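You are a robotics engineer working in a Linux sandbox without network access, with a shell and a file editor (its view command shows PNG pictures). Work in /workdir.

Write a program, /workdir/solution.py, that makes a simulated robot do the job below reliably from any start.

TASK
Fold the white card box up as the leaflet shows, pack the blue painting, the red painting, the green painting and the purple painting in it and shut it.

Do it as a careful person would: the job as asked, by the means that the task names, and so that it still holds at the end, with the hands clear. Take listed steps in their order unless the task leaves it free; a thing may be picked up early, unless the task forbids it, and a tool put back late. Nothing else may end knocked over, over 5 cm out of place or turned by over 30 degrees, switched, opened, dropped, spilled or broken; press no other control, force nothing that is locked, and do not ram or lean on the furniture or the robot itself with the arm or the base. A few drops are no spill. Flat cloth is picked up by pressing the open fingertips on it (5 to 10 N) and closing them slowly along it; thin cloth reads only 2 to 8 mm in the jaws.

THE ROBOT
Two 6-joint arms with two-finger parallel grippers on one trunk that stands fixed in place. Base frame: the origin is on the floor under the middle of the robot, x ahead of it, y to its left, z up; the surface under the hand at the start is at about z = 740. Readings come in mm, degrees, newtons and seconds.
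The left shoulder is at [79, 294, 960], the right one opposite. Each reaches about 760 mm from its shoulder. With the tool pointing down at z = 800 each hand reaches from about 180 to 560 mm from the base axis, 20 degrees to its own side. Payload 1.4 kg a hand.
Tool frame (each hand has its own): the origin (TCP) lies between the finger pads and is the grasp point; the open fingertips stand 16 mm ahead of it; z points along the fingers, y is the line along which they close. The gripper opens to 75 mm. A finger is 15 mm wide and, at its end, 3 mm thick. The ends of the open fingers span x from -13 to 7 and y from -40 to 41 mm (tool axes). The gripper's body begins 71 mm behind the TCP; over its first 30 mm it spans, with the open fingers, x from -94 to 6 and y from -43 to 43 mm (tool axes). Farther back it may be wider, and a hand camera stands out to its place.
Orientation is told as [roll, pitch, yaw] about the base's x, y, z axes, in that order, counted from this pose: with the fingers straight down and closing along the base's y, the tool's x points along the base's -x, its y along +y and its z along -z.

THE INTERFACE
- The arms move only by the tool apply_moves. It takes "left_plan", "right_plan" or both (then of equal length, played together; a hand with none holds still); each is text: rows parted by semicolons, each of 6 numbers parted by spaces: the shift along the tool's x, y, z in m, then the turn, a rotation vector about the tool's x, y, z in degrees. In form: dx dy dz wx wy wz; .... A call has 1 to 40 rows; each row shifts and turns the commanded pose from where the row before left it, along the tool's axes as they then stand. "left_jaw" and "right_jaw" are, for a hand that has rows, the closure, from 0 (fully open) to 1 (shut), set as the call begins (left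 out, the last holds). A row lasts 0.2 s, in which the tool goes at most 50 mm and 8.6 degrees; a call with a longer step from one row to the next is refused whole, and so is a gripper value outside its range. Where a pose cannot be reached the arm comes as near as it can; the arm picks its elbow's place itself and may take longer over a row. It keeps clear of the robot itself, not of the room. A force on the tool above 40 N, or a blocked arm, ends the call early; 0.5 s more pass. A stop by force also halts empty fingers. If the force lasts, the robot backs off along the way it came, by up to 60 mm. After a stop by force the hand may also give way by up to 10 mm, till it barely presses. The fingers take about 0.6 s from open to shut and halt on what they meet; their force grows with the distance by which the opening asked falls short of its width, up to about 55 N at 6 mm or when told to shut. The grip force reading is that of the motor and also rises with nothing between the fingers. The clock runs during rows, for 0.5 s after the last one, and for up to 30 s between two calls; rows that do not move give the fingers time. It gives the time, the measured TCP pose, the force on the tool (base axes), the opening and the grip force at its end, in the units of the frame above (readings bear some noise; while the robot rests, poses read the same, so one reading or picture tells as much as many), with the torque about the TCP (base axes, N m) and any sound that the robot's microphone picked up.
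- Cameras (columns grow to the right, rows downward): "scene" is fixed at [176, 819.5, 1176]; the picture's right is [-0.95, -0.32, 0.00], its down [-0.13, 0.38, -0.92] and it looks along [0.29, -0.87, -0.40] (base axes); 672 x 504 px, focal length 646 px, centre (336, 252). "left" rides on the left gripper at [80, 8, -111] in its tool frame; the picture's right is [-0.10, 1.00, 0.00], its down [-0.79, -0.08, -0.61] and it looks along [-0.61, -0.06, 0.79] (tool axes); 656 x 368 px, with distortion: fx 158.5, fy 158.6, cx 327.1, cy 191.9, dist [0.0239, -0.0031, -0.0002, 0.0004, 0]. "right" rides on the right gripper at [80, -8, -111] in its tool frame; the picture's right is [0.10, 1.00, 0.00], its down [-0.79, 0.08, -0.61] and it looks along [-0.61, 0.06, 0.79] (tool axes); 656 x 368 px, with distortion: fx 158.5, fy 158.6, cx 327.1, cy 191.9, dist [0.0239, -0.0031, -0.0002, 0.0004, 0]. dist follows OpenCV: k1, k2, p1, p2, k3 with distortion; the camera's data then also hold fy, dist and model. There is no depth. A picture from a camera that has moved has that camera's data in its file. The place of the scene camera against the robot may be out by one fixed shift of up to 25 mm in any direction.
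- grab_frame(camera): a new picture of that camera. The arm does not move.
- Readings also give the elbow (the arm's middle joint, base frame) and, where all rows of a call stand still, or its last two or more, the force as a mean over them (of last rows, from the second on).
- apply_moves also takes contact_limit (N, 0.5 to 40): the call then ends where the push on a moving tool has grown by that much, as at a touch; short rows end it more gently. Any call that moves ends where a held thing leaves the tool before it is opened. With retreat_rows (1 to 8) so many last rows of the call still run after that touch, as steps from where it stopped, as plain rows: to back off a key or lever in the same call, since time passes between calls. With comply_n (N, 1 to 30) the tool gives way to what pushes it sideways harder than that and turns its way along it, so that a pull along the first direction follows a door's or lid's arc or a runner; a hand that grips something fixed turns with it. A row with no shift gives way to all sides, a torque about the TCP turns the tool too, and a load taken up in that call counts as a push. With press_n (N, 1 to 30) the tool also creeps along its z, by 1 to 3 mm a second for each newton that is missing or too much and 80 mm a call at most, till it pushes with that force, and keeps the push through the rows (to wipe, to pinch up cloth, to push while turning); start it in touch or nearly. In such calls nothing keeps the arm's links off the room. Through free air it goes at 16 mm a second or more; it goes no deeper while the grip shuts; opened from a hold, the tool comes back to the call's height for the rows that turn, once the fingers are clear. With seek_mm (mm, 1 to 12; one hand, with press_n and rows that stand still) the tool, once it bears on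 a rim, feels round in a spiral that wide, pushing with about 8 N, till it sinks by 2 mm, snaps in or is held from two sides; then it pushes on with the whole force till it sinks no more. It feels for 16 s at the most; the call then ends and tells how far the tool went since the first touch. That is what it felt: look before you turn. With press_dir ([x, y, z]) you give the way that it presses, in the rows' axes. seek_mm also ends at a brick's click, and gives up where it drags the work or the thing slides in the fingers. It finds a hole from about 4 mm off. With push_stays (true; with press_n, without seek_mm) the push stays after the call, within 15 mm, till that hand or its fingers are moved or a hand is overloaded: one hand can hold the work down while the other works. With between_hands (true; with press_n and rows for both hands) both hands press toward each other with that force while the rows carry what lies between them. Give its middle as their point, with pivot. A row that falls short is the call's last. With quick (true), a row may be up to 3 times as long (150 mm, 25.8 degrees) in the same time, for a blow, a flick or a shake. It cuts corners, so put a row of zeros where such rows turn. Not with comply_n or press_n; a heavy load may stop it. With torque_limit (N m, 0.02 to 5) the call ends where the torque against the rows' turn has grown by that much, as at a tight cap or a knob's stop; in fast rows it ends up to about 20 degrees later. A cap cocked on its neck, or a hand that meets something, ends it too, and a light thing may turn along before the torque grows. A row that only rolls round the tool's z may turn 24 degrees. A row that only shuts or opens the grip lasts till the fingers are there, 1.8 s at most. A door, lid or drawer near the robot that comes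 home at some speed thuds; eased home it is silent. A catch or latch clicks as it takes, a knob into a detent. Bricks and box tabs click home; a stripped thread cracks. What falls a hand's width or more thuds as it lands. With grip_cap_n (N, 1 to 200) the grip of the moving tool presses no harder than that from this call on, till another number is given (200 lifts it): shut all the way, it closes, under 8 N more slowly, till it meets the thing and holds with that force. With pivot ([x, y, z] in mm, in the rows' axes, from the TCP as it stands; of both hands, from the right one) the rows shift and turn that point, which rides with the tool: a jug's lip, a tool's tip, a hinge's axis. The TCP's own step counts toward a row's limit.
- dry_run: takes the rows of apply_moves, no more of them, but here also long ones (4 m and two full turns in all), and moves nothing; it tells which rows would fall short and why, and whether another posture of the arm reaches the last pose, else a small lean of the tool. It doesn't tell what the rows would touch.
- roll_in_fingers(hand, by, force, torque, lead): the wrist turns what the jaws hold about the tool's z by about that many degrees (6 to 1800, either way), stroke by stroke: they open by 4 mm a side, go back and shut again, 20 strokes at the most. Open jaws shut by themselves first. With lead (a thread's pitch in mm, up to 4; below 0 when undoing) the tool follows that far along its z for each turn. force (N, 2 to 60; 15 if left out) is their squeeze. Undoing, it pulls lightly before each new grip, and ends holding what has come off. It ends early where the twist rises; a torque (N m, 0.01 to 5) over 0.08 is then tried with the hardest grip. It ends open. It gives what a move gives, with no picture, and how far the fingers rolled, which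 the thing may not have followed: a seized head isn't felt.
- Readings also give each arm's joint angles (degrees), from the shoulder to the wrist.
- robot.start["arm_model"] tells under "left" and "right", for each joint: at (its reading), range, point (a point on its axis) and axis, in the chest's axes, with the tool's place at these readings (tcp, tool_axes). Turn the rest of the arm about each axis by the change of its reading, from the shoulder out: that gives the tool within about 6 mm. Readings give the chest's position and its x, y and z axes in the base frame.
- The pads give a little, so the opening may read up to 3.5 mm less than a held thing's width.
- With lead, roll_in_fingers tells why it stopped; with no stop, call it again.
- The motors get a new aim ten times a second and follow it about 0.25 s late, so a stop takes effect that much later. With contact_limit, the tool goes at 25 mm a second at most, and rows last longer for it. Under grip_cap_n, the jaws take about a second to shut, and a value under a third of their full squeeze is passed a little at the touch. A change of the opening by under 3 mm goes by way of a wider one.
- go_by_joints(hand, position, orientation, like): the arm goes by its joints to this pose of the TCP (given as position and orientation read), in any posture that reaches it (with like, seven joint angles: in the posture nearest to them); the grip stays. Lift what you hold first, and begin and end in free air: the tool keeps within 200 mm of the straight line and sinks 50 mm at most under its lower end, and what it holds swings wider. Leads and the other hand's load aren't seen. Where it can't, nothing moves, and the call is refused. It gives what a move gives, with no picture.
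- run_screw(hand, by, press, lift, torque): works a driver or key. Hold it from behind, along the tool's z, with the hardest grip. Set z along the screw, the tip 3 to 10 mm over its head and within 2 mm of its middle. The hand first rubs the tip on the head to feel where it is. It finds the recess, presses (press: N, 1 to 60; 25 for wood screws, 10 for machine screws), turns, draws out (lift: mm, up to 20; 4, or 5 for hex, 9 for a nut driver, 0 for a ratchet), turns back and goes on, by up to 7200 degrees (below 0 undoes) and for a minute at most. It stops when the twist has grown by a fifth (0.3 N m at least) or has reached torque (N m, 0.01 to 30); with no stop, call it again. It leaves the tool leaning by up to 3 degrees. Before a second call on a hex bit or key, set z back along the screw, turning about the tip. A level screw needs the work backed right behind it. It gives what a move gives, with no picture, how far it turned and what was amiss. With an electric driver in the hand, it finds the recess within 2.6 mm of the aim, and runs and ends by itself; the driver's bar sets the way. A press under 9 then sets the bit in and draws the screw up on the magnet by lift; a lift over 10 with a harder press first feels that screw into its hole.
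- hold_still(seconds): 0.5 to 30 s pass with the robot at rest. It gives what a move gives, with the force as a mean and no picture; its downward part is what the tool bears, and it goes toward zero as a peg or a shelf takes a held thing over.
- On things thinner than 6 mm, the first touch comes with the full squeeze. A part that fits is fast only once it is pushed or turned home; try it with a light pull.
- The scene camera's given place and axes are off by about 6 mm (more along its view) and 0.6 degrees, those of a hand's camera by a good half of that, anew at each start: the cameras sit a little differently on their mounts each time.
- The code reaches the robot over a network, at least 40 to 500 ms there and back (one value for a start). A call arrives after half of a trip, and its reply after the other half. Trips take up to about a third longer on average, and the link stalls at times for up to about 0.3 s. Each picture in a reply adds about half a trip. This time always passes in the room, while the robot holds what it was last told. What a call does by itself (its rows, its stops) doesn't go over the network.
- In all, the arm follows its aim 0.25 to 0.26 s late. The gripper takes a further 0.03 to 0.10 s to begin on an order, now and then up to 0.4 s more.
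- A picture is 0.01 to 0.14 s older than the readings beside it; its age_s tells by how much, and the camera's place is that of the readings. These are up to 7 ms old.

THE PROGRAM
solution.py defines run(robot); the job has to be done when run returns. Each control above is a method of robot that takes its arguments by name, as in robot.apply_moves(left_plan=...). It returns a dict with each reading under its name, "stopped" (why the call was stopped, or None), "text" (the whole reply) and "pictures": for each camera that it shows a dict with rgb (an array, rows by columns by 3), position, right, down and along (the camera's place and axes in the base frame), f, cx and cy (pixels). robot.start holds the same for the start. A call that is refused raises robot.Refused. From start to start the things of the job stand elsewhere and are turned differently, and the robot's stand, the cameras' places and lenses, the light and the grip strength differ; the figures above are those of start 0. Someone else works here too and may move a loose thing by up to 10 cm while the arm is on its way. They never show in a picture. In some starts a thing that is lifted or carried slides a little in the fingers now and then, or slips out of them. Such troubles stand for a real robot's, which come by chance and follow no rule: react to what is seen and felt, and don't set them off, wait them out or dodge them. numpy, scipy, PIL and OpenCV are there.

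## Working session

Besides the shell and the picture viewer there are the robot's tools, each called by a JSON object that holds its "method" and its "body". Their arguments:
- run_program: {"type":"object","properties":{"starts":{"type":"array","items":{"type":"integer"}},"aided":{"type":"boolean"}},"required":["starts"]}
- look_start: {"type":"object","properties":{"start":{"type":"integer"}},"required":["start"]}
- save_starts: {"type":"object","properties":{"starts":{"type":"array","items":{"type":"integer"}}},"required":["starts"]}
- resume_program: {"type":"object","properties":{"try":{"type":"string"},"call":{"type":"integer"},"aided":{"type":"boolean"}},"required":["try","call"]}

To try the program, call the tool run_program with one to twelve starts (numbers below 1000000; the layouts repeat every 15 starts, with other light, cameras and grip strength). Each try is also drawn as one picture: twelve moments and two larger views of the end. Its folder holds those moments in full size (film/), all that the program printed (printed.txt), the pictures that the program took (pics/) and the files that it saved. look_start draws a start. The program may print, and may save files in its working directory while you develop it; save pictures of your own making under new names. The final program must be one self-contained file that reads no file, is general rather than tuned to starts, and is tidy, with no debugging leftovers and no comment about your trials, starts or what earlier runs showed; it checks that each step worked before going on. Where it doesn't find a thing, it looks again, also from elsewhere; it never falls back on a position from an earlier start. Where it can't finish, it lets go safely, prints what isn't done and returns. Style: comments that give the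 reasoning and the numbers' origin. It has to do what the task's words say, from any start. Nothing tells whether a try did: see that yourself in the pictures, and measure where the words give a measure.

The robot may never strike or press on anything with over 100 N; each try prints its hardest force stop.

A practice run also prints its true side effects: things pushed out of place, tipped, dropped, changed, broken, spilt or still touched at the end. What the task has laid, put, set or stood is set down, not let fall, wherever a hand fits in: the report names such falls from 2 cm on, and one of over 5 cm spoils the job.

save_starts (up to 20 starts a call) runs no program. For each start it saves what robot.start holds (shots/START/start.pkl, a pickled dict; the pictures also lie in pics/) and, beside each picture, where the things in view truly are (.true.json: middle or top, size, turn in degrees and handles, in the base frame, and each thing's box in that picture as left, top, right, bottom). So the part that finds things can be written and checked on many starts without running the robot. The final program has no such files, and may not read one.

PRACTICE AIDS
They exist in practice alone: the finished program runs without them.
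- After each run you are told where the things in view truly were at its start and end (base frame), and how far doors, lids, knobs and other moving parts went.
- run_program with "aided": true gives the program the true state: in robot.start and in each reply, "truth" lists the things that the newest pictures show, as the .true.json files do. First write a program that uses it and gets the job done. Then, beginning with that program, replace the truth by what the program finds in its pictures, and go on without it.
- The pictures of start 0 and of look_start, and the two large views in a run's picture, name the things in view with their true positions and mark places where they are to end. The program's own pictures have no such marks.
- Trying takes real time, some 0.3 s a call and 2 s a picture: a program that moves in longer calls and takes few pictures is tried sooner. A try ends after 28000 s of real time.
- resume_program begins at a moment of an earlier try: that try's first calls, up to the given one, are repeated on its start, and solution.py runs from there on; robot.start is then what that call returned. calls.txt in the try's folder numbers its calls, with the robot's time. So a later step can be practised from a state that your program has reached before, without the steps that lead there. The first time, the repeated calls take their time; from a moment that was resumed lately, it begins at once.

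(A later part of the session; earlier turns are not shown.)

```bash
cd /workdir/dev; cat p_core.py p_see.py
```

```text
import collections
import functools
import itertools

import numpy as np
import cv2
from scipy.optimize import least_squares
from scipy.spatial import ConvexHull
from scipy.spatial.distance import cdist
from scipy.spatial.transform import Rotation as Ro

HANDS = ('left', 'right')
TABLE = 740.0
X, Y, Z = np.eye(3)


def rot(axis, deg):
    axis = np.asarray(axis, float)
    return cv2.Rodrigues(axis / np.linalg.norm(axis) * np.radians(deg))[0]


def rotvec(R):
    return np.degrees(Ro.from_matrix(R).as_rotvec())


def tf(R=None, p=None):
    T = np.eye(4)
    if R is not None:
        T[:3, :3] = R
    if p is not None:
        T[:3, 3] = p
    return T


def inv(T):
    return tf(T[:3, :3].T, -T[:3, :3].T @ T[:3, 3])


def ap(T, P):
    return np.asarray(P, float) @ T[:3, :3].T + T[:3, 3]


def about(axis, deg, point):
    R = rot(axis, deg)
    point = np.asarray(point, float)
    return tf(R, point - R @ point)


def shifted(T, d):
    return tf(T[:3, :3], T[:3, 3] + np.asarray(d, float))


def blend(A, B, t):
    w = Ro.from_matrix(A[:3, :3].T @ B[:3, :3]).as_rotvec()
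    return tf(A[:3, :3] @ cv2.Rodrigues(w * t)[0], A[:3, 3] * (1 - t) + B[:3, 3] * t)


def wrap(a):
    return (a + 180.0) % 360.0 - 180.0


DOWN = np.diag([-1.0, 1.0, -1.0])
SIGN = {'left': -1.0, 'right': 1.0}
HOME = np.array([[0.0, 0, 1], [0, 1, 0], [-1, 0, 0]])
LIMITS = np.array([[-148, 173], [-88, 118], [2, 175], [-88, 88], [2, 178], [-118, 118.0]])
UPPER, FORE, WRIST = 264.0, np.array([245.0, 60.0]), 74.0
TIP = 15.5
WRIST_TO_TIP = np.array([44.0, 0.0, 166.3 + TIP])


def arm_base(hand):
    return np.array([60.0, -300.0 * SIGN[hand], 960.0])


def link_frames(hand, q):
    """The frames of upper arm, forearm, the two wrist links and the fingertips, for six joint angles."""
    s = SIGN[hand]
    R1 = rot(Z, s * q[0])
    R2 = R1 @ rot(Y, q[1])
    R3 = R2 @ rot(Y, q[2] - 90)
    R4 = R3 @ rot(Y, q[3])
    R5 = R4 @ rot(Z, -s * (q[4] - 90))
    R = R5 @ rot(X, s * q[5]) @ HOME
    shoulder = arm_base(hand) + R1 @ [20, 0, 0]
    elbow = shoulder + R2 @ [0, 0, UPPER]
    fourth = elbow + R3 @ [FORE[0], 0, FORE[1]]
    wrist = fourth + R4 @ [WRIST, 0, 0]
    return np.array([tf(R2, shoulder), tf(R3, elbow), tf(R4, fourth), tf(R5, wrist), tf(R, wrist + R @ WRIST_TO_TIP)])


def forward(hand, q):
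    """The fingertips' pose, and each joint's point and axis."""
    s, F = SIGN[hand], link_frames(hand, q)
    across = F[0, :3, 1]
    return F[4], np.array([arm_base(hand), *F[[0, 1, 2, 3, 3], :3, 3]]), np.array([s * Z, across, across, across, -s * F[2, :3, 2], s * F[3, :3, 0]])


def inverse(hand, T):
    """Joint angles (elbow up) for a tool pose, and the least room (degrees) left to a joint's end."""
    s = SIGN[hand]
    w = T[:3, 3] - T[:3, :3] @ WRIST_TO_TIP - arm_base(hand)
    yaw = np.degrees(np.arctan2(w[1], w[0]))
    M = rot(Z, -yaw) @ T[:3, :3] @ HOME.T
    side = np.degrees(np.arcsin(np.clip(M[1, 0], -1, 1)))
    pitch = np.degrees(np.arctan2(-M[2, 0], M[0, 0]))
    if pitch < -90:
        pitch += 360
    roll = np.degrees(np.arctan2(-M[1, 2], M[1, 1]))
    r = np.hypot(w[0], w[1]) - 20 - WRIST * np.cos(np.radians(pitch))
    h = w[2] + WRIST * np.sin(np.radians(pitch))
    d, fore = np.hypot(r, h), np.hypot(*FORE)
    bend = np.degrees(np.arccos(np.clip((d * d - UPPER ** 2 - fore ** 2) / (2 * UPPER * fore), -1, 1)))
    lean = np.degrees(np.arctan2(r, h) - np.arctan2(fore * np.sin(np.radians(bend)), UPPER + fore * np.cos(np.radians(bend))))
    elbow = bend + np.degrees(np.arctan2(FORE[1], FORE[0]))
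    q = np.array([s * yaw, lean, elbow, pitch - lean - elbow + 90, 90 - s * side, s * roll])
    room = min((q - LIMITS[:, 0]).min(), (LIMITS[:, 1] - q).min(), bend - 15 - max(0, d - UPPER - fore))
    return q, room


def read_pose(reply, hand):
    R = Ro.from_euler('xyz', reply[hand + '_orientation'], degrees=True).as_matrix() @ DOWN
    return tf(R, reply[hand + '_position'] + TIP * R[:, 2])


def tool(p, yaw=0.0, pitch=0.0, roll=0.0):
    """pitch > 0: fingers point forward (away from the camera's side); roll > 0: fingers point to the left."""
    return tf(rot(Z, yaw) @ rot(Y, -pitch) @ rot(X, roll) @ DOWN, p)


def hand_parts(gap):
    """Points on the outline of each finger, of the gripper's body and of its camera."""
    fingers = [[(x, side * (gap / 2 + t * (3 + 0.3 * d)), -d) for d in (0, 8, 16, 24, 32, 40, 45, 50, 55, 70) for t in (0, 1)
                for x in np.linspace(max(-95, -6 - d - 2.3 * max(0, d - 40)), 6, 2 + d // 7)] for side in (-1, 1)]
    body = [(x, y, z) for x in range(-94, 7, 20) for y in (-50, 0, 50) for z in (-62, -87, -117, -150, -200)]
    camera = [(x, y, z) for x in (70, 105) for y in (-20, 20) for z in (-100, -135)]
    return [np.array(part, float) for part in (*fingers, body, camera)]


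# ---------------------------------------------------------------- the box

CARD = 3.0


def _panels():
    """name: (parent, point on the crease, axis that folds it up, outline, which outline edges are cut)."""
    def both(half, cuts):
        return half + [(-x, y) for x, y in half[::-1]], cuts
    table = {
        'floor': (None, None, None, *both([(91.5, -69), (91.5, 69)], '0000')),
        'front': ('floor', (0, -69), -X, *both([(93.2, -112.2), (93.2, -75), (91.5, -69)], '100010')),
        'top': ('front', (0, -112.2), -X, *both([(89, -118.7), (89, -112.2)], '0000')),
        'inner': ('top', (0, -118.7), -X, *both([(32, -160.3), (35, -163.2), (66.5, -163.2), (69, -160.3), (86, -160.3), (89, -118.7)], '010110110101')),
        'back': ('floor', (0, 69), X, *both([(91.5, 69), (91.5, 112.3)], '1010')),
        'lid': ('back', (0, 112.3), X, *both([(87, 112.3), (87, 240)], '0000')),
        'flap': ('lid', (0, 240), X, *both([(82.5, 240), (70.6, 275.7)], '1110')),
    }
    right = {
        'side': ('floor', (91.5, 0), -Y, [(91.5, -65.7), (134.6, -65.7), (134.6, 65.7), (91.5, 65.7)], '0100'),
        'ear': ('side', (0, -65.7), -X, [(94.8, -122), (122.7, -122), (132.7, -101.7), (132.7, -65.7), (94.8, -65.7)], '11101'),
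        'heel': ('side', (0, 65.7), X, [(94.8, 65.7), (132.7, 65.7), (132.7, 96.4), (122.7, 116.6), (94.8, 116.6)], '01111'),
        'wing': ('lid', (87, 0), -Y, [(87, 118.5), (94, 119.5), (98.5, 122.2), (110.4, 135.2), (122.2, 157), (122.2, 220.6), (87, 234.4)], '0011110'),
    }
    for name, (parent, point, axis, outline, cuts) in right.items():
        table[name + 'R'] = (parent + 'R' * (parent == 'side'), point, axis, outline, cuts)
        table[name + 'L'] = (parent + 'L' * (parent == 'side'), (-point[0], point[1]), axis * [1, -1, 1],
                             [(-x, y) for x, y in outline[::-1]], cuts[-2::-1] + cuts[-1])
    return table


PANELS = _panels()
NAMES = list(PANELS)
CREASES = NAMES[1:]
SLOTS = [[(s * 50.3 - 18.3, -64.9), (s * 50.3 - 18.3, -60.3), (s * 50.3 + 18.3, -60.3), (s * 50.3 + 18.3, -64.9)] for s in (1, -1)]


def _edge_samples(step=5.0):
    """Points along the cut edges and the creases: panel, flat place, direction, and whether the edge is cut."""
    rows = []
    loops = [(k, PANELS[n][3], PANELS[n][4]) for k, n in enumerate(NAMES)] + [(0, slot, '1111') for slot in SLOTS]
    for k, outline, cuts in loops:
        _, point, axis = PANELS[NAMES[k]][:3]
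        for a, b, cut in zip(np.array(outline, float), np.roll(outline, -1, 0), cuts):
            length = np.linalg.norm(b - a)
            if cut == '1' or (k and np.allclose((np.array([a, b]) - point) @ axis[1::-1], 0)):
                n = max(1, int((length - 4) / step))
                d = (b - a) / length
                rows += [(k, *(a + b) / 2 + d * step * (i - (n - 1) / 2), *d, cut == '1') for i in range(n)]
    rows = np.array(rows)
    return rows[:, 0].astype(int), rows[:, 1:3], rows[:, 3:5], rows[:, 5] > 0


def _borders():
    """Each panel's convex hull as eight half planes (x, y, offset), negative inside."""
    out = np.tile([0.0, 0.0, -1.0], (len(NAMES), 8, 1))
    for k, name in enumerate(NAMES):
        planes = ConvexHull(PANELS[name][3]).equations
        out[k, :len(planes)] = planes
    return out


def _rim(name):
    """A panel's outline in pieces so short that the lens leaves them straight."""
    outline = np.array(PANELS[name][3], float)
    P = np.vstack([np.linspace(a, b, 1 + int(np.linalg.norm(b - a) / 20), endpoint=False) for a, b in zip(outline, np.roll(outline, -1, 0))])
    return np.c_[P, np.full(len(P), CARD / 2)]


def lineage(name):
    return [name] + (lineage(PANELS[name][0]) if PANELS[name][0] else [])


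EDGE_PANEL, EDGE_POINT, EDGE_ALONG, EDGE_CUT = _edge_samples()
BORDERS, RIMS = _borders(), [_rim(name) for name in NAMES]
PARENT = np.array([NAMES.index(PANELS[name][0] or name) for name in NAMES])
MOVES = np.array([[crease in lineage(name) for crease in NAMES] for name in NAMES])


def frames(angles):
    """For each panel the move that takes its flat coordinates to its folded place in the floor's frame."""
    out = {'floor': np.eye(4)}
    for name in CREASES:
        parent, point, axis = PANELS[name][:3]
        out[name] = out[parent] @ about(axis, angles.get(name, 0.0), [*point, CARD / 2])
    return out


def placed(B, angles):
    return B @ np.array(list(frames(angles).values()))


def yaw_of(B):
    return np.degrees(np.arctan2(B[1, 0], B[0, 0]))


def flat_pose(x, y, yaw):
    return tf(rot(Z, yaw), [x, y, TABLE])


def slid(B, step):
    """The pose moved over the bench by (x, y, yaw)."""
    return tf(rot(Z, step[2]) @ B[:3, :3], B[:3, 3] + [step[0], step[1], 0])


# ---------------------------------------------------------------- pictures

BENCH = np.array([1.0, 0.84, 0.61])


class View:
    """One picture, with its lens and the best known pose of its camera.

    `tint` is the bench's colour in this camera; `hands` are the grippers' poses and openings, which tell their black from shadow.
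    """

    def __init__(self, picture, tint=None, pose=None, hands=None):
        axes = np.array([picture['right'], picture['down'], picture['along']], float).T
        self.pose = tf(Ro.from_matrix(axes).as_matrix(), picture['position']) if pose is None else pose
        self.f = np.array([picture['f'], picture.get('fy', picture['f'])], float)
        self.centre = np.array([picture['cx'], picture['cy']], float)
        self.dist = np.array(picture.get('dist', np.zeros(5)), float)
        rgb = np.asarray(picture['rgb'], np.float32)
        self.level = float(np.percentile(rgb[..., 2], 97))
        black = (rgb.max(2) < max(45, 0.36 * self.level)).astype(np.uint8)
        if hands:
            near = np.zeros_like(black)
            for T, gap in hands:
                for part in hand_parts(gap):
                    P = ap(T, part)
                    P = P[ap(inv(self.pose), P)[:, 2] > 15]
                    if len(P):
                        cv2.fillConvexPoly(near, cv2.convexHull(self.project(P).astype(np.int32)), 1)
            black &= cv2.dilate(near, np.ones((13, 13), np.uint8))
        self.black = cv2.dilate(cv2.morphologyEx(black, cv2.MORPH_OPEN, np.ones((3, 3) if hands else (9, 9), np.uint8)), np.ones((5, 5), np.uint8))
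        if tint is None:
            P = level_grid((470, 0), (210, 400), 10, TABLE)
            colours = self.sample(rgb, self.project(P), 0)[self.shows(P)]
            tint = np.median(colours / (colours[:, :1] + 1), 0)
        self.tint = tint
        self.rgb = rgb * (BENCH / tint).astype(np.float32)
        self.blue = cv2.GaussianBlur(rgb[..., 2], (0, 0), 0.6)
        soft = cv2.GaussianBlur(self.rgb, (0, 0), 0.8) + 3
        self.pale = np.minimum(soft[..., 2] / soft[..., 0], 1.0)
        card = np.clip((self.pale - 0.76) / 0.1, -1, 1) * (self.black == 0) * (soft.min(2) > 0.4 * soft.max(2))
        card = cv2.resize(card.astype(np.float32), None, fx=1 / 3, fy=1 / 3, interpolation=cv2.INTER_AREA)
        P = self.on_level(3 * np.indices(card.shape)[::-1].reshape(2, -1).T + 1, TABLE).reshape(*card.shape, 3)
        self.card = np.where((np.abs(P[..., 0] - 470) < 280) & (np.abs(P[..., 1]) < 480), card, np.minimum(card, 0))

    def project(self, P, pose=None):
        Pc = ap(inv(self.pose if pose is None else pose), P)
        z = np.maximum(Pc[..., 2], np.hypot(Pc[..., 0], Pc[..., 1]) / 4 + 1e-6)
        x, y = Pc[..., 0] / z, Pc[..., 1] / z
        k1, k2, p1, p2, k3 = self.dist
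        r = np.minimum(x * x + y * y, 7.0)
        g = 1 + r * (k1 + r * (k2 + r * k3))
        return np.stack([x * g + 2 * p1 * x * y + p2 * (r + 2 * x * x), y * g + p1 * (r + 2 * y * y) + 2 * p2 * x * y], -1) * self.f + self.centre

    def rays(self, uv):
        K = np.array([[self.f[0], 0, self.centre[0]], [0, self.f[1], self.centre[1]], [0, 0, 1]])
        xy = cv2.undistortPoints(np.asarray(uv, float).reshape(-1, 1, 2), K, self.dist).reshape(-1, 2)
        return np.c_[xy, np.ones(len(xy))]

    def on_level(self, uv, height):
        """Where these pixels' rays meet a level plane; far away if they don't."""
        d = self.rays(uv) @ self.pose[:3, :3].T
        return self.pose[:3, 3] + d * (self.pose[2, 3] - height) / np.maximum(-d[:, 2:], 1e-3)

    def sample(self, image, uv, outside=np.nan):
        uv = uv.astype(np.float32)
        return cv2.remap(image, uv[..., 0], uv[..., 1], cv2.INTER_LINEAR, borderMode=cv2.BORDER_CONSTANT, borderValue=(outside,) * 3)

    def shows(self, P):
        return self.sample(self.black, self.project(P), 1) == 0


def level_grid(middle, half, scale, height):
    """Points on a level plane: rows run along the base's x, columns along its y."""
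    u, v = (np.arange(-h, h + 1e-6, scale) for h in half)
    return np.stack(np.broadcast_arrays(middle[0] + u[:, None], middle[1] + v[None], height), -1)


def visible_edges(view, pose, F, panels):
    """The samples of these panels that a camera at `pose` should see as an edge: panel, point, pixel, outward normal in the picture, and kind.

    A face that looks up or into the box is white, and ends where the light falls (kind 0). A face that looks at the bench is
    as brown as the bench: there the outline counts, which is a rise of light beyond a dark cut edge (1) or else a step either way (2).
    A crease counts where it is an outline, with both its panels on one side of the line of sight.
    """
    index = np.flatnonzero(panels[EDGE_PANEL])
    k, cut, eye = EDGE_PANEL[index], EDGE_CUT[index], pose[:3, 3]
    G, flat_out = F[k], EDGE_ALONG[index, ::-1] * [1, -1]
    P = np.einsum('kij,kj->ki', G[:, :3, :2], EDGE_POINT[index]) + G[:, :3, 2] * CARD / 2 + G[:, :3, 3]
    along, out, parent_out = (np.einsum('kij,kj->ki', M[:, :3, :2], d) for M, d in ((G, EDGE_ALONG[index]), (G, flat_out), (F[PARENT[k]], flat_out)))
    sight = eye - P
    across = np.cross(along, sight)
    across /= np.linalg.norm(across, axis=1)[:, None] + 1e-9
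    a, b = (across * out).sum(1), (across * parent_out).sum(1)
    across *= np.sign(a)[:, None]
    side = np.sign((sight * G[:, :3, 2]).sum(1))
    face, strip = G[:, :3, 2] * side[:, None], (sight * out).sum(1) > 0
    kind = np.where(cut & (face[:, 2] > -0.35 * side), 0, np.where(cut & strip, 1, 2))
    P = P + CARD / 2 * np.where(cut[:, None], face * np.where(kind == 1, -1, 1)[:, None], across)
    keep = np.where(cut, np.abs(a) > 0.08, a * b < 0) & view.shows(ap(view.pose @ inv(pose), P)[None])[0]
    k, cut, P, along, across, kind = (values[keep] for values in (k, cut, P, along, across, kind))
    Q, e = ((points[None] - F[:, None, :3, 3]) @ F[:, :3, :3] - CARD / 2 * Z for points in (P, eye[None]))
    t = Q[..., 2] / (Q[..., 2] - e[..., 2] + 1e-9)
    hit = Q[..., :2] + t[..., None] * (e - Q)[..., :2]
    covered = (t > 0) & (t < 1) & ((hit @ BORDERS[..., :2].transpose(0, 2, 1) + BORDERS[:, None, :, 2]).max(2) < 1.0)
    covered[k, np.arange(len(k))] = False
    covered[PARENT[k], np.arange(len(k))] &= cut
    free = ~covered.any(0)
    uv, ahead, aside = view.project(np.array([P, P + 0.1 * along, P + 0.1 * across])[:, free], pose)
    normal = (ahead - uv)[:, ::-1] * [1, -1]
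    normal *= (np.sign(((aside - uv) * normal).sum(1)) / (np.linalg.norm(normal, axis=1) + 1e-12))[:, None]
    return k[free], P[free], uv, normal, kind[free]


def edge_steps(view, uv, normal, kind, reach):
    """How much the picture looks like an edge of that kind, at half-pixel offsets out to `reach` across each sample."""
    s = np.arange(-reach - 1, reach + 1.01, 0.5)
    points = uv[:, None] + s[None, :, None] * normal[:, None]
    blue, pale = (sum(view.sample(image, points + d * normal[:, None, ::-1] * [1, -1]) for d in (-2, 0, 2)) / 3 for image in (view.blue, view.pale))
    blue[view.sample(view.black, points, 1) > 0] = np.nan
    fall = (blue[:, :-4] - blue[:, 4:]) / (np.maximum(blue[:, :-4], blue[:, 4:]) + 0.25 * view.level)
    fade = 0.4 * np.maximum(pale[:, :-4] - pale[:, 4:], 0)
    white = np.clip((pale[:, :-4] - 0.66) / 0.12, 0, 1) * (np.maximum(fall, -0.6 * fall * (pale[:, 4:] > 0.78)) + fade)
    return s[2:-2], np.nan_to_num(np.choose(kind[:, None], [white, -fall, np.abs(fall) + fade]))


def cover(view, F):
    """How much more card than bench is seen where the box shows white faces, in patches of 5 x 5 pixels."""
    mask, eye = np.zeros(view.card.shape, np.uint8), view.pose[:3, 3]
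    rims = [ap(T, rim) for T, rim in zip(F, RIMS)]
    outlines = np.split(np.round((view.project(np.vstack(rims)) - 1) / 3 * 8).astype(np.int32), np.cumsum([len(rim) for rim in RIMS])[:-1])
    side = np.sign(((eye - F[:, :3, 3]) * F[:, :3, 2]).sum(1))
    for k in np.argsort([(rim[:, 2].max() > TABLE + 12) * 1000 - np.linalg.norm(rim.mean(0) - eye) for rim in rims]):
        cv2.fillPoly(mask, [outlines[k]], int(side[k] * (F[k, 2, 2] + 0.35) > 0), shift=3)
    return float(view.card[mask > 0].sum()) * 9 / 25


def agreement(views, cameras, F, panels, reach):
    """Edge samples of these panels that the pictures bear out, less those that they don't, plus a share of the covered card."""
    total = 0.0
    for view, pose in zip(views, cameras):
        uv, normal, kind = visible_edges(view, pose, F, panels)[2:]
        total += 0.3 * cover(view, F)
        if len(uv):
            total += (np.clip(edge_steps(view, uv, normal, kind, reach)[1].max(1) / 0.16, 0, 1) - 0.55).sum()
    return total


def nudge(C, x):
    """The pose turned about its own origin by x[:3] degrees and shifted by x[3:6] mm."""
    return tf(cv2.Rodrigues(np.radians(x[:3]))[0] @ C[:3, :3], C[:3, 3] + x[3:6])


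class Fit:
    """The box's place, its creases and the cameras' poses, drawn to the edges in some pictures by robust least squares.

    `box` (mm, degrees), `creases` (name: degrees) and `camera` (degrees, mm) give how far each may be off; panels of `skip` are left out.
    Afterwards hits and samples count each panel's edge samples that were found and looked for, and spread tells how well each crease is known.
    """

    def __init__(self, views, B, angles, creases, box=(8, 3), camera=(0.25, 0.8), skip=(), reaches=(10, 6, 3, 2, 2)):
        prior = np.r_[box[0], box[0], box[1], [creases.get(name, 0) for name in CREASES], np.tile(np.repeat(camera, 3), len(views))]
        prior, n = np.diag(1 / (prior ** 2 + 1e-6)), 3 + len(CREASES)
        panels, x, H = ~MOVES[:, [NAMES.index(name) for name in skip]].any(1), np.zeros(len(prior)), prior
        for reach in (*reaches, None):
            self.B, self.angles = slid(B, x), {name: angles.get(name, 0.0) + d for name, d in zip(CREASES, x[3:])}
            self.cameras = [nudge(view.pose, d) for view, d in zip(views, x[n:].reshape(-1, 6))]
            k, miss, J = (np.concatenate(part) for part in zip(*(self.measure(views, i, panels, reach or 2) for i in range(len(views)))))
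            found, step = np.isfinite(miss), np.zeros(len(x))
            for _ in range(6 if reach else 0):
                w = 1 / (1 + ((miss + J @ step)[found] / (reach / 4)) ** 2) ** 2 / 0.9 ** 2
                H = J[found].T @ (J[found] * w[:, None]) + prior
                step = -np.linalg.solve(H, J[found].T @ (w * miss[found]) + prior @ x)
            x = x + step
        self.hits, self.samples = (dict(zip(NAMES, np.bincount(some, minlength=len(NAMES)))) for some in (k[np.abs(miss) < 1.0], k))
        spread = np.sqrt(np.diag(np.linalg.inv(H)))
        self.spread, self.doubt = dict(zip(CREASES, spread[3:])), max(spread[0], spread[1], 2 * spread[2])
        self.found = sum(self.hits.values())
        self.missed, self.share = len(k) - self.found, self.found / (len(k) + 1e-9)

    def shows(self, name, expected):
        """Whether the edges that hang on this crease were found, and tell its angle. Fewer will do if they bear out what was expected."""
        hits, samples = (sum(counts[panel] for panel in NAMES if name in lineage(panel)) for counts in (self.hits, self.samples))
        return hits >= 4 and hits > (0.35 if abs(self.angles[name] - expected) < 4.5 else 0.55) * samples and self.spread[name] < 2.7

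    def measure(self, views, i, panels, reach):
        """For each edge sample in one picture: its panel, how many pixels the model lies beyond the edge, and how that changes with each unknown."""
        view, pose, F = views[i], self.cameras[i], placed(self.B, self.angles)
        k, P, uv, normal, kind = visible_edges(view, pose, F, panels)
        J = np.zeros((len(k), 3 + len(CREASES) + 6 * len(views)))
        if not len(k):
            return k, np.zeros(0), J
        s, step = edge_steps(view, uv, normal, kind, reach)
        rows = np.arange(len(k))
        j = np.clip((np.minimum(step, 0.35) * (1 - 0.5 * (s / reach) ** 2) + 0.2 * step).argmax(1), 1, len(s) - 2)
        j = np.clip(j + np.sign(step[rows, j + 1] - step[rows, j - 1]).astype(int) * (np.maximum(step[rows, j + 1], step[rows, j - 1]) > step[rows, j]), 1, len(s) - 2)
        a, b, c = step[rows, j - 1], step[rows, j], step[rows, j + 1]
        miss = np.where(b > 0.07, -s[j] - 0.25 * np.clip((a - c) / (a - 2 * b + c - 1e-9), -2, 2), np.nan)
        g = ((view.project(P + 0.01 * np.eye(3)[:, None], pose) - uv) * normal).sum(2).T / 0.01

        def turning(point):
            return np.radians(np.cross(P - point, g))
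        J[:, :2], J[:, 2] = g[:, :2], turning(self.B[:3, 3])[:, 2]
        for m, name in enumerate(CREASES, 1):
            J[:, 2 + m] = MOVES[k, m] * (turning(ap(F[m], [*PANELS[name][1], CARD / 2])) @ F[m, :3, :3] @ PANELS[name][2])
        J[:, 3 + len(CREASES) + 6 * i:][:, :6] = -np.c_[turning(pose[:3, 3]), g]
        return k, miss, J


STRIDES = [np.array(d) for d in sorted(itertools.product((0, 1, -1), repeat=3), key=np.count_nonzero) if np.count_nonzero(d) < 3]


def climb(score, x, sizes, turn):
    """Hill climbing over (x, y, yaw) in ever shorter strides; `turn` degrees count as one millimetre."""
    for size in sizes:
        for _ in range(6):
            x, last = max((x + size * d * [1, 1, turn] for d in STRIDES), key=score), x
            if np.allclose(x, last):
                break
    return x


def search_box(views, B, angles):
    """Places near B at which the box's outline covers most card. A loose thing may have been moved by 10 cm."""
    F = placed(np.eye(4), angles)

    def score(x):
        return sum(cover(view, slid(B, x) @ F) for view in views)
    grid = itertools.product(range(-120, 121, 40), range(-120, 121, 40), range(-36, 37, 18))
    return [slid(B, climb(score, x, (16, 8, 4, 2), 0.45)) for x in sorted(grid, key=score)[-4:]]


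def scan(views, fit, angles, names):
    """The angles with the named creases set as the pictures bear out best; the expected ones win a near tie."""
    panels, step = MOVES[:, [NAMES.index(name) for name in names]].any(1), 3 * len(names)
    options = [{**angles, **dict(zip(names, values))} for values in itertools.product(*(np.arange(*SPANS.get(name, (0, 125)), step) for name in names))]
    return max([angles] + options, key=lambda option: agreement(views, fit.cameras, placed(fit.B, option), panels, 1 + step / 6) + 3 * (option is angles))


# No crease rests beyond 125 degrees; only the ears can also be bent the wrong way.
SPANS = {name: (-30, 125) for name in ('earR', 'earL', 'heelR', 'heelL', 'inner')}


def track(views, B, angles, unsure=(), fixed=()):
    """The fit of the box near B. Each group in `unsure` names creases that may stand at any angle; `fixed` ones can't have moved."""
    creases = {name: 0.6 if name in fixed else 3 for name in CREASES}

    def settle(place):
        return Fit(views, place, angles, {name: spread / 3 for name, spread in creases.items()}, skip=[group[0] for group in unsure], reaches=(10, 8, 6, 4, 2, 2))

    def merit(fit):
        return fit.found - 0.8 * fit.missed + 0.3 * sum(cover(view, placed(fit.B, angles)) for view in views)
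    fit = settle(B)
    if fit.share < 0.8 or fit.doubt > 2:
        fit = max([fit] + [settle(place) for place in search_box(views, B, angles)], key=merit)
        fit = max([fit] + [settle(slid(fit.B, 12 * d)) for d in STRIDES[1:] if not d[2]], key=merit)
    for group in unsure:
        angles = scan(views, fit, angles, group)
    return Fit(views, fit.B, angles, {**creases, **{name: 6 for group in unsure for name in group}}, reaches=(5, 3, 2, 2))


def fingertips(view, mount):
    """The pixel of each open finger's point, found as the apex of its dark outline against the card."""
    tips = []
    for guess in view.project(TIP_MARKS, mount):
        u, v = np.meshgrid(np.arange(-13, 13, 0.125), np.arange(-13, 16, 0.125))
        patch = view.sample(view.blue, np.stack([u, v], -1) + guess)
        dark, light = np.percentile(patch, [4, 70])
        if light - dark < 0.3 * view.level:
            return None
        count, labels, stats, _ = cv2.connectedComponentsWithStats((patch < dark + 0.45 * (light - dark)).astype(np.uint8))
        rows, cols = np.nonzero(labels == 1 + stats[1:, cv2.CC_STAT_AREA].argmax())
        top = rows < rows.min() + 12
        if rows.min() == 0 or np.ptp(cols[top]) > 48:
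            return None
        tips.append(guess + [u[0, 0] + cols[top].mean() / 8, v[0, 0] + rows.min() / 8])
    return np.array(tips)


TIP_MARKS = np.array([[6.0, -39.2, -2.1], [6.0, 39.2, -2.1]])


def match_blank(view, middle, span, yaws, scale):
    """The flat blank's best place near `middle`, by its white against the bench."""
    reach = 320
    P = level_grid(middle, (span + reach,) * 2, scale, TABLE + CARD)
    rgb, seen = view.sample(view.rgb, view.project(P), 0), view.shows(P)
    white = np.clip((rgb[..., 2] / (rgb[..., 0] + 1) - 0.77) / 0.08, -1, 1)
    white[(rgb.min(2) < 0.7 * rgb.max(2)) | (rgb[..., 2] < 0.4 * view.level)] = -1
    white = (white * seen).astype(np.float32)
    best = (-np.inf, None)
    for yaw in yaws:
        R = rot(Z, yaw)[:2, :2]
        shape = np.zeros((int(2 * reach / scale) + 1,) * 2, np.uint8)
        for panel in PANELS.values():
            cv2.fillPoly(shape, [np.round((np.array(panel[3]) @ R.T + reach)[:, ::-1] / scale * 16).astype(np.int32)], 1, shift=4)
        band = np.ones((int(48 / scale) + 1,) * 2, np.uint8)
        template = 2.0 * shape - cv2.dilate(shape, band) - 0.6 * cv2.erode(shape, band)
        scores = cv2.matchTemplate(white, template.astype(np.float32), cv2.TM_CCORR) / np.abs(template).sum()
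        _, score, _, (col, row) = cv2.minMaxLoc(scores)
        if score > best[0]:
            best = (score, flat_pose(middle[0] - span + row * scale, middle[1] - span + col * scale, yaw))
    return best[1]
```

```bash
cd /workdir/dev; cat p_paint.py p_arm.py p_cal.py
```

```text
PAINTING = np.array([70.0, 50.0, 16.0])
CORNERS = np.array(list(itertools.product((-0.5, 0.5), (-0.5, 0.5), (0, 1)))) * PAINTING
HUES = {'blue': (195, 245), 'red': (-14, 14), 'green': (68, 165), 'purple': (255, 335)}


def find_painting(view, colour, foot=TABLE, middle=(480, 0), half=(250, 460)):
    """How well a painting that lies at this height is seen (0 to 1), and its pose.

    Its marbling is of its hue and of white, never as brown as the bench, so its outline is laid over as much of those as it can cover.
    """
    hue, saturation, value = cv2.split(cv2.cvtColor(cv2.GaussianBlur(view.rgb, (0, 0), 0.7), cv2.COLOR_RGB2HSV))
    low, high = HUES[colour]
    own = (((hue - low) % 360 < high - low) & (saturation > 0.22) & (value > 0.2 * view.level) & (view.black == 0)).astype(np.float32)
    brown = (np.abs(hue - 36) < 16) & (saturation > 0.26) & (saturation < 0.65)
    worth = np.where(own, 0.75, np.where(view.black, 0, np.where(brown, -1.25, -0.15))).astype(np.float32)
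    amiss = 2 * own + ((value < 0.3 * view.level) & (view.black == 0)) * np.float32(0.4)
    P = level_grid(middle, half, 4, foot + PAINTING[2])
    dense = cv2.blur(view.sample(own, view.project(P), 0), (13, 13))
    dense[np.linalg.norm(P - view.pose[:3, 3], axis=2) > 2.6 * (view.pose[2, 3] - foot)] = 0

    def covered(place, image=worth, scale=1.0):
        hull = cv2.convexHull(view.project(ap(place, CORNERS * scale)).astype(np.float32))[:, 0]
        corner, size = np.floor(hull.min(0)).astype(int), np.ceil(np.ptp(hull, axis=0)).astype(int) + 2
        mask = cv2.fillConvexPoly(np.zeros(size[::-1], np.uint8), np.round((hull - corner) * 16).astype(np.int32), 255, cv2.LINE_AA, 4) / 255
        return (cv2.warpAffine(image, np.c_[np.eye(2), -corner], tuple(size), flags=cv2.INTER_NEAREST) * mask).sum()
    best = (0.0, None)
    for _ in range(3):
        if dense.max() < 0.2:
            break
        place = tf(None, P.reshape(-1, 3)[dense.argmax()] - PAINTING[2] * Z)
        dense[np.linalg.norm(P - place[:3, 3], axis=2) < 70] = 0

        def score(x):
            return covered(slid(place, x))
        place = slid(place, climb(score, max((climb(score, np.array([0.0, 0, yaw]), (8, 4), 2) for yaw in (0, 60, 120)), key=score), (2, 1), 2))
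        quality = (covered(place, own - brown) - covered(place, amiss, 1.7) + covered(place, amiss, 1.1)) / max(150, covered(place, np.ones_like(own)))
        if quality > best[0] and (np.abs(place[:2, 3] - middle) < half).all():
            best = (quality, place)
    return best


# ---------------------------------------------------------------- the arms

STIFFNESS = np.array([80, 80, 80, 10, 10, 10]) * np.pi / 180
DEAD_BAND = np.array([0.28, 0.68, 0.55, 0.38, 0.4, 0.38])
BACKLASH = np.array([0.125, 0.03, 0.02, 0.03, 0.04, 0.03])
SAG = np.array([0, 0.04, 0.1, 0.4, 0.5, 0.5])
PLAY = np.array([0, 0, 0, 0.06, 0.06, 0.06])


class Trouble(Exception):
    """A step of the job did not work."""


class Moved(Exception):
    """A thing is not where it was when the step was planned."""


def jacobian(hand, q):
    T, points, axes = forward(hand, q)
    return np.vstack([np.cross(axes, T[:3, 3] - points).T * np.pi / 180, axes.T])


def weight_torque(hand, q):
    T, P, A = forward(hand, q)
    masses = np.array([0, 1.5, 1.0, 0.45, 0.4, 0.8])
    centres = np.array([P[0], (P[1] + P[2]) / 2, (P[2] + P[3]) / 2, (P[3] + P[4]) / 2, P[4], ap(T, [-35, 0, -105])])
    lever = np.cumsum((masses[:, None] * centres)[::-1], 0)[::-1] - np.cumsum(masses[::-1])[::-1, None] * P
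    return -9.81e-3 * (A[:, 0] * lever[:, 1] - A[:, 1] * lever[:, 0])


class Arm:
    """What is known of one arm: its calibration, what it was told and where it has got to."""

    def __init__(self, hand, start):
        self.hand = hand
        self.errors = np.zeros(12)
        self.told = read_pose(start, hand)
        view = View(start['pictures'][hand])
        self.mount, self.tint = inv(self.told) @ view.pose, view.tint
        self.band, self.bias, self.trim = DEAD_BAND.copy(), np.zeros(6), np.zeros(6)
        self.way, self.slack, self.push = np.zeros(6), np.zeros(6), np.zeros(6)
        self.q = inverse(hand, self.told)[0]
        self.read(start)
        self.aim, self.sure = self.q.copy(), True

    def read(self, reply):
        q = inverse(self.hand, read_pose(reply, self.hand))[0]
        self.slack = np.clip(self.slack + (q - self.q) / 0.25, -1, 1)
        self.q = q
        self.force = np.array(reply[self.hand + '_wrist_force'], float)
        self.torque = np.array(reply[self.hand + '_torque'], float)
        self.width = reply[self.hand + '_gripper_width']

    def halt(self, moved):
        """After a stop the controller may aim at the measured pose; the force reading tells whether it does."""
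        lag = inverse(self.hand, self.told)[0] - self.q
        felt = self.effort(self.q, -np.r_[self.force, 1000 * self.torque]) / STIFFNESS
        if moved or np.linalg.norm((lag - felt) * STIFFNESS) > np.linalg.norm(felt * STIFFNESS) + 1:
            self.told, self.aim = forward(self.hand, self.q + felt * (np.linalg.norm(self.force) > 6))[0], self.q.copy()
            self.push, self.trim = np.zeros(6), np.zeros(6)
        self.sure = False

    def effort(self, q, push):
        """The joint torques that make the fingertips exert a force (N) and a moment (N mm)."""
        J = jacobian(self.hand, q)
        return J[:3].T @ push[:3] * (0.18 / np.pi) + J[3:].T @ push[3:] / 1000

    def give(self, q, slack, effort):
        torque = weight_torque(self.hand, q) - effort
        return SAG * torque + PLAY * np.tanh(torque / 0.1) - BACKLASH * slack

    def stand(self, errors):
        base = tf(None, arm_base(self.hand))
        return nudge(base, errors[6:]) @ inv(base)

    def model(self, links, errors):
        return self.stand(errors) @ forward(self.hand, links + errors[:6])[0]

    @property
    def links(self):
        lag = inverse(self.hand, self.told)[0] - self.q - self.bias
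        return self.q + self.give(self.q, self.slack, STIFFNESS * (lag - np.clip(lag, -self.band, self.band)))

    @property
    def pose(self):
        return self.model(self.links, self.errors)

    @property
    def goal(self):
        return self.model(self.aim + self.give(self.aim, self.way, self.effort(self.aim, self.push)), self.errors)

    def joints(self, G, push=np.zeros(6)):
        """The joint readings at which the fingertips truly are at G, and the room left to the joints' ends."""
        q, room = inverse(self.hand, inv(self.stand(self.errors)) @ G)
        q = q - self.errors[:6]
        q = q - self.give(q, self.way, self.effort(q, push))
        return q, min(room, (q - LIMITS[:, 0]).min(), (LIMITS[:, 1] - q).min())

    def room(self, G):
        """Degrees to spare at G; 3 mm from the trunk count as one."""
        q, room = self.joints(G)
        return min(room, trunk_room(self.hand, q) / 3 - 3)

    def bearable(self, q, push, stuck=False):
        """The push, cut down (sideways first) to what the controller lets pass, if need be with the arm `stuck` where it is.

        It calls the arm blocked once the command lies 80 mm (50 mm and 4 mm a newton under load, 150 mm at most) or 28 degrees of a joint beyond it.
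        """
        pushes = push * np.clip(np.linspace(0, 2, 81)[:, None] - [1, 1, 0, 1, 1, 1], 0, 1)
        turn = self.effort(q, pushes.T).T / STIFFNESS + stuck * (q - self.q)
        lag = np.linalg.norm(turn @ jacobian(self.hand, q)[:3].T, axis=1)
        fits = (lag < np.clip(30 + 4 * np.linalg.norm(pushes[:, :3], axis=1), 62, 128) + 8 * stuck) & (np.abs(turn).max(1) < 25)
        return pushes[np.flatnonzero(fits).max(initial=0)]

    def hardest(self, G):
        return self.bearable(self.joints(G)[0], np.r_[40 * Z, 0, 0, 0])[2]

    def order(self, q, push):
        """The pose to command so that the joints come to rest at q while the fingertips exert `push`."""
        free = q + self.effort(q, push) / STIFFNESS
        self.way = np.clip(self.way + (free - self.aim - self.effort(self.aim, self.push) / STIFFNESS) / 0.12, -1, 1)
        self.aim, self.push = q, push
        q = np.clip(free + self.band * self.way + self.bias + self.trim, LIMITS[:, 0] + 1.5, LIMITS[:, 1] - 1.5)
        q[2] = max(q[2], 24.0)
        return forward(self.hand, q)[0]

    def learn(self):
        """After a long free move, what is left of the error tunes the friction and weight terms."""
        error = np.clip(self.aim - self.q + self.trim, -0.6, 0.6)
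        self.band = np.clip(self.band + 0.12 * error * self.way, 0.6 * DEAD_BAND, 1.6 * DEAD_BAND)
        self.bias = np.clip(self.bias + 0.2 * error, -0.8, 0.8)


def row(A, B):
    D = inv(A @ tf(None, -TIP * Z)) @ B @ tf(None, -TIP * Z)
    return D[:3, 3], rotvec(D[:3, :3])


# Balls (link, x, y, z, radius) that cover an arm with the margin that its controller keeps, as dry_run tells it.
BALLS = np.array([(0, 0, 0, 264, 50), (0, 0, 0, 204, 52), (1, 16, 0, 60, 80), (1, 120, 0, 60, 28), (1, 175, 0, 60, 30), (1, 229, 0, 62, 45),
                  (1, 252, 0, 62, 45), (2, 22, 0, 0, 42), (2, 84, 0, 46, 25), (2, 55, 0, 71, 30), (3, -10, 0, 5, 29), (3, 5, 0, 72, 30),
                  (4, -45, 0, -164, 30), (4, -45, 0, -110, 40), (4, 82, 0, -128, 26), (4, 43, 0, -140, 12), (4, -45, 0, -60, 25)]
                 + [(4, x, side * y, z, r) for side in (1, -1) for x, y, z, r in ((3, 55, -76, 10), (-45, 52, -80, 13), (-85, 53, -76, 12), (-15, 36, -20, 15))], float)


def balls(hand, q):
    F = link_frames(hand, q)[BALLS[:, 0].astype(int)]
    return np.einsum('kij,kj->ki', F[:, :3, :3], BALLS[:, 1:4]) + F[:, :3, 3]


def apart(joints):
    """The least room between the two arms at these joint angles."""
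    return (cdist(*(balls(hand, joints[hand]) for hand in HANDS)) - BALLS[:, 4] - BALLS[:, 4:]).min()


def trunk_room(hand, q):
    """The room between an arm and the robot's pedestal, which is guarded out to x = 160, |y| = 250, z = 870."""
    P = balls(hand, q)
    beyond = np.c_[P[:, 0], np.abs(P[:, 1]), P[:, 2]] - [160, 250, 870]
    return (np.linalg.norm(np.maximum(beyond, 0), axis=1) + np.minimum(beyond.max(1), 0) - BALLS[:, 4]).min()


def hand_room(T, gap, panels):
    """How far the hand at T stays from these panels."""
    P, least = ap(T, np.vstack(hand_parts(gap))), 50.0
    for into, low, high in panels:
        Q = ap(into, P)
        least = min(least, np.linalg.norm(Q - np.clip(Q, low, high), axis=1).min())
    return least


def waypoint(w):
    """A pose, or a pose with a force or with a force and a moment, as (pose, push)."""
    return (w[0], np.r_[w[1], 0, 0, 0][:6]) if isinstance(w, tuple) else (w, np.zeros(6))


def other(hand):
    return HANDS[1 - HANDS.index(hand)]


HEIGHTS = TABLE + np.array([75, 110, 150, 190, 220])
PARK = {hand: tool([290, -380 * SIGN[hand], 920], 30 * SIGN[hand]) for hand in HANDS}


class Rig:
    """Both arms, moved in true poses of the point between their fingertips."""

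    def __init__(self, robot):
        self.robot = robot
        self.arms = {hand: Arm(hand, robot.start) for hand in HANDS}
        self.heard = ''

    def __getitem__(self, hand):
        return self.arms[hand]

    def play(self, plans, jaws=None, **options):
        """Runs lists of (joint angles, push), one for each row."""
        count = max(len(plan) for plan in plans.values())
        orders = {h: [self[h].told] + [self[h].order(*plan[min(i, len(plan) - 1)]) for i in range(count)] for h, plan in plans.items()}
        steps = []
        for i in range(count):
            n = int(np.ceil(max(max(np.linalg.norm(d) / 48, np.linalg.norm(w) / 8.3, 1e-6) for d, w in (row(*o[i:i + 2]) for o in orders.values()))))
            steps += [{h: blend(o[i], o[i + 1], (k + 1) / n) for h, o in orders.items()} for k in range(n)]
        for first in range(0, len(steps), 40):
            call = dict(options)
            for hand in plans:
                poses = [self[hand].told] + [step[hand] for step in steps[first:first + 40]]
                call[hand + '_plan'] = ';'.join('%.6f %.6f %.6f %.4f %.4f %.4f' % (*d / 1000, *w) for d, w in map(row, poses, poses[1:]))
                if jaws and hand in jaws:
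                    call[hand + '_jaw'] = float(np.clip(1 - jaws[hand] / 75.0, 0, 1))
            reply = self.robot.apply_moves(**call)
            self.heard += reply['text']
            for hand, arm in self.arms.items():
                arm.told = steps[first:first + 40][-1].get(hand, arm.told)
                arm.read(reply)
            if reply['stopped'] or 'out of reach' in reply['text']:
                for hand, arm in self.arms.items():
                    arm.halt(hand in plans)
                raise Trouble(reply['stopped'] or 'a place is out of reach')

    def move(self, paths, jaws=None, mm=10.0, deg=5.0, rest=0, **options):
        """Straight lines through each hand's waypoints: poses, or pairs of a pose and the push there."""
        paths = {h: [waypoint(w) for w in (p if isinstance(p, list) else [p])] for h, p in paths.items()}
        plans = {h: [] for h in paths}
        here = {h: (self[h].goal, self[h].push) for h in paths}
        for i in range(max(len(p) for p in paths.values())):
            there = {h: p[min(i, len(p) - 1)] for h, p in paths.items()}
            n = int(np.ceil(max(max(np.linalg.norm(there[h][0][:3, 3] - here[h][0][:3, 3]) / mm, 1e-6,
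                                    np.linalg.norm(rotvec(here[h][0][:3, :3].T @ there[h][0][:3, :3])) / deg,
                                    np.linalg.norm(there[h][1][:3] - here[h][1][:3]) / 2.5) for h in paths)))
            for h in paths:
                for t in np.arange(1, n + 1) / n:
                    push = here[h][1] * (1 - t) + there[h][1] * t
                    q, room = self[h].joints(blend(here[h][0], there[h][0], t), push)
                    if room < -4:
                        raise Trouble('a place is out of the %s arm\'s reach' % h)
                    plans[h].append((q, self[h].bearable(q, push)))
            here = there
        self.play({h: plan + plan[-1:] * rest for h, plan in plans.items()}, jaws, **options)

    def lifted(self, hand, T, height):
        return T if T[2, 3] >= height else self.reachable(hand, shifted(T, Z * (height - T[2, 3])), room=0)

    def crossing(self, at, goals, over, count):
        """The joint angles at which the hands cross from `at` to the goals, no lower than `over`."""
        ends = [{h: self[h].joints(self.lifted(h, T, over))[0] for h, T in poses.items()} for poses in (at, {**at, **goals})]
        return [{h: ends[0][h] * (1 - t) + ends[1][h] * t for h in at} for t in np.linspace(0, 1, count)]

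    def travel(self, goals, jaws=None, panels=()):
        """Flies the hands over the standing panels: together, in turn, or with one parked first, whichever keeps them apart."""
        def gap(stages):
            at, least = {h: self[h].goal for h in HANDS}, np.inf
            for stage in stages:
                least = min(least, *(apart(q) + 25 * abs(k / 6 - 1) ** 3 for k, q in enumerate(self.crossing(at, stage, HEIGHTS[0], 13))))
                at.update(stage)
            return least

        def clears(stage, over):
            way = self.crossing({h: self[h].goal for h in stage}, stage, over, 11)
            return all(hand_room(self[h].model(q[h], self[h].errors), 75, panels) > 18 for q in way for h in stage)
        final = {**{h: self[h].goal for h in HANDS}, **goals}
        ways = [[goals]] + [[{h: goals[h]} for h in order if h in goals] for order in (HANDS, HANDS[::-1])]
        ways += [[{a: PARK[a]}, {b: final[b]}, {a: final[a]}] for a, b in (HANDS, HANDS[::-1])]
        for stage in max(ways, key=lambda stages: min(gap(stages), 30) - len(stages)):
            over = next((over for over in HEIGHTS if clears(stage, over)), HEIGHTS[-1])
            self.fly(stage, {h: w for h, w in (jaws or {}).items() if h in stage}, over)

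    def fly(self, goals, jaws=None, over=None):
        """Through free air by the joints; with `over`, by way of that height above both ends."""
        legs = {}
        for hand, G in goals.items():
            arm = self[hand]
            arm.trim = np.zeros(6)
            ends = [arm.goal, G]
            if over:
                ends[1:1] = [self.lifted(hand, T, over) for T in ends]
            legs[hand] = [arm.aim] + [arm.joints(T)[0] for T in ends[1:]]
            if arm.joints(G)[1] < -4:
                raise Trouble('a place is out of the %s arm\'s reach' % hand)
        plans = {hand: [] for hand in goals}
        for i in range(3 if over else 1):
            n = int(np.ceil(max(np.max(np.abs(leg[i + 1] - leg[i]) / [4, 4, 5, 7, 7, 8]) for leg in legs.values()))) + 1
            for hand, leg in legs.items():
                ease = [1 - (1 - t) ** 1.4 if i == (2 if over else 0) else t for t in np.arange(1, n + 1) / n]
                plans[hand] += [(leg[i] + (leg[i + 1] - leg[i]) * t, np.zeros(6)) for t in ease]
        self.play(plans, jaws)
        for hand in goals:
            arm = self[hand]
            if not arm.sure:
                turn = Ro.from_matrix(arm.told[:3, :3] @ DOWN).as_euler('xyz', degrees=True)
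                arm.read(self.robot.go_by_joints(hand=hand, position=ap(arm.told, -TIP * Z).tolist(), orientation=turn.tolist()))
                arm.sure = True
            arm.learn()

    def settle(self, *hands, within=1.0, tries=4):
        """Works off the error that friction has left, in free air."""
        for _ in range(tries):
            off = [h for h in hands if np.linalg.norm(self[h].pose[:3, 3] - self[h].goal[:3, 3]) > within]
            if not off:
                break
            for hand in off:
                arm = self[hand]
                error = arm.aim - arm.q
                wrong = np.abs(error) * np.linalg.norm(jacobian(hand, arm.q)[:3], axis=0) > 0.45 * within
                turned = wrong & (error * arm.way < 0)
                arm.trim = np.clip(arm.trim + np.where(turned, -0.25 * arm.band * np.sign(error), 0.8 * error * wrong), -1.5, 1.5)
                arm.way = np.where(wrong, np.sign(error), arm.way)
            self.play({h: [(self[h].aim, self[h].push)] for h in off})

    def look(self, hand):
        picture, arm = self.robot.grab_frame(camera=hand)['pictures'][hand], self[hand]
        return View(picture, arm.tint, arm.pose @ arm.mount, [(each.pose, each.width) for each in self.arms.values()])

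    def reachable(self, hand, G, beside=None, room=5):
        """G, drawn toward the arm and leant outward until the joints have room, and so has the other arm if it is at `beside`."""
        arm, out = self[hand], (G[:3, 3] - arm_base(hand)) * [1, 1, 0]
        out /= np.linalg.norm(out)
        for k in range(30):
            T = shifted(about(np.cross(out, Z), min(2.0 * k, 40), G[:3, 3]) @ G, -3.0 * k * out)
            q, spare = arm.joints(T)
            if spare >= room and (beside is None or apart({hand: q, other(hand): self[other(hand)].joints(beside)[0]}) > 20):
                return T
        return G


# ---------------------------------------------------------------- calibration

SURVEY = [(-20, 0, 140, 0, 0, 0), (10, -70, 70, -70, 0, 0), (-40, -90, 60, -20, -5, 25), (-50, 0, 60, 0, -15, 0),
          (-10, 90, 60, 30, 0, -25), (10, 40, 70, 75, 5, 0), (50, 0, 80, 0, 22, 0)]


def sight_blank(view, B):
    """The camera's pose in the frame of the flat blank, which lies near B, and how many edge samples bear it out (none: not seen)."""
    fit = Fit([view], B, {}, {}, box=(0, 0), camera=(3, 10), reaches=(16, 12, 8, 5, 3, 2, 2))
    return inv(B) @ fit.cameras[0], fit.found * (fit.share > 0.7 and fit.found > 50)


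def find_blank(view):
    """As sight_blank, for a blank that may lie anywhere on the bench."""
    B = match_blank(view, (450, 0), 260, np.arange(0, 360, 6), 8.0)
    return sight_blank(view, match_blank(view, B[:2, 3], 16, yaw_of(B) + np.arange(-6, 6.1, 1.5), 4.0))


def level_pose(camera, C):
    """The pose on the bench of a frame in which the camera stands at C."""
    R = rot(Z, yaw_of(camera @ inv(C)))
    return tf(R, [*(camera[:3, 3] - R @ C[:3, 3])[:2], TABLE])


def solve_arms(rig, B, sightings):
    """Sets both arms' errors from the cameras' poses as seen against the blank; returns the blank's place and each sighting's miss."""
    spread = np.tile([1.0, 1.0, 1.0, 3, 3, 3, 0.4, 0.4, 0.4, 8, 8, 4], 2)

    def misses(x):
        out = [x[:24] / spread, x[24:] / 100]
        for hand, links, C in sightings:
            k = 12 * HANDS.index(hand)
            T, S = rig[hand].model(links, x[k:k + 12]), slid(B, x[24:]) @ C @ inv(rig[hand].mount)
            out += [(T[:3, 3] - S[:3, 3]) / 0.6, rotvec(T[:3, :3] @ S[:3, :3].T) / 0.15]
        return np.concatenate(out)
    x = least_squares(misses, np.r_[rig['left'].errors, rig['right'].errors, 0, 0, 0], max_nfev=6).x
    fit = least_squares(misses, x, loss='soft_l1', f_scale=2.0, max_nfev=6)
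    rig['left'].errors, rig['right'].errors = fit.x[:12], fit.x[12:24]
    return slid(B, fit.x[24:]), np.abs(fit.fun[27:]).reshape(-1, 6).max(1)


def place_camera(arm, view, marks):
    """Shifts the camera on its hand to where the rays through the fingertips' pixels meet the fingertips."""
    across = [np.eye(3) - np.outer(r, r) / (r @ r) for r in view.rays(np.median(marks, 0)) @ arm.mount[:3, :3].T]
    arm.mount[:3, 3] = np.linalg.solve(sum(across), sum(A @ mark for A, mark in zip(across, TIP_MARKS)))


def survey(rig, B):
    """Each hand looks at the flat blank from several postures, and the first one once more at the end; returns the blank's place.

    The arms are measured against the blank, so Moved is raised if it has not stayed where it was.
    """
    sightings = []
    for hand, postures in (('left', SURVEY), ('right', SURVEY), ('left', SURVEY[:1])):
        arm, s, marks, middle = rig[hand], SIGN[hand], [], ap(B, [0, 10, 0])
        R = rot(Z, np.degrees(np.arctan2(*(middle - arm_base(hand))[1::-1])))
        rig.fly({other(hand): PARK[other(hand)]}, {other(hand): 75})
        for ahead, aside, height, turn, pitch, roll in postures:
            G = tf(R, middle) @ tool([ahead, s * aside, height], s * turn, pitch, s * roll)
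            rig.fly({hand: rig.reachable(hand, G, PARK[other(hand)])}, {hand: 75})
            view, taken = rig.look(hand), sum(h == hand for h, _, _ in sightings)
            marks.append(fingertips(view, arm.mount))
            C, support = sight_blank(view, B) if taken else (None, 0)
            if not support:
                C, support = find_blank(view)
            if support:
                place = level_pose(view.pose, C)
                if np.linalg.norm(place[:3, 3] - B[:3, 3]) > (18 if taken > 2 else 50):
                    raise Moved
                sightings.append((hand, arm.links, C))
                B, misses = solve_arms(rig, B, sightings)
        if len(postures) > 1:
            marks = [mark for mark in marks if mark is not None]
            if len(marks) < 2 or sum(h == hand for h, _, _ in sightings) < 5:
                raise Trouble('the %s camera does not see the blank well' % hand)
            place_camera(arm, view, marks)
    if np.sort(misses)[-2] > 6 or misses[-1] > 6:
        raise Moved
    return B
```

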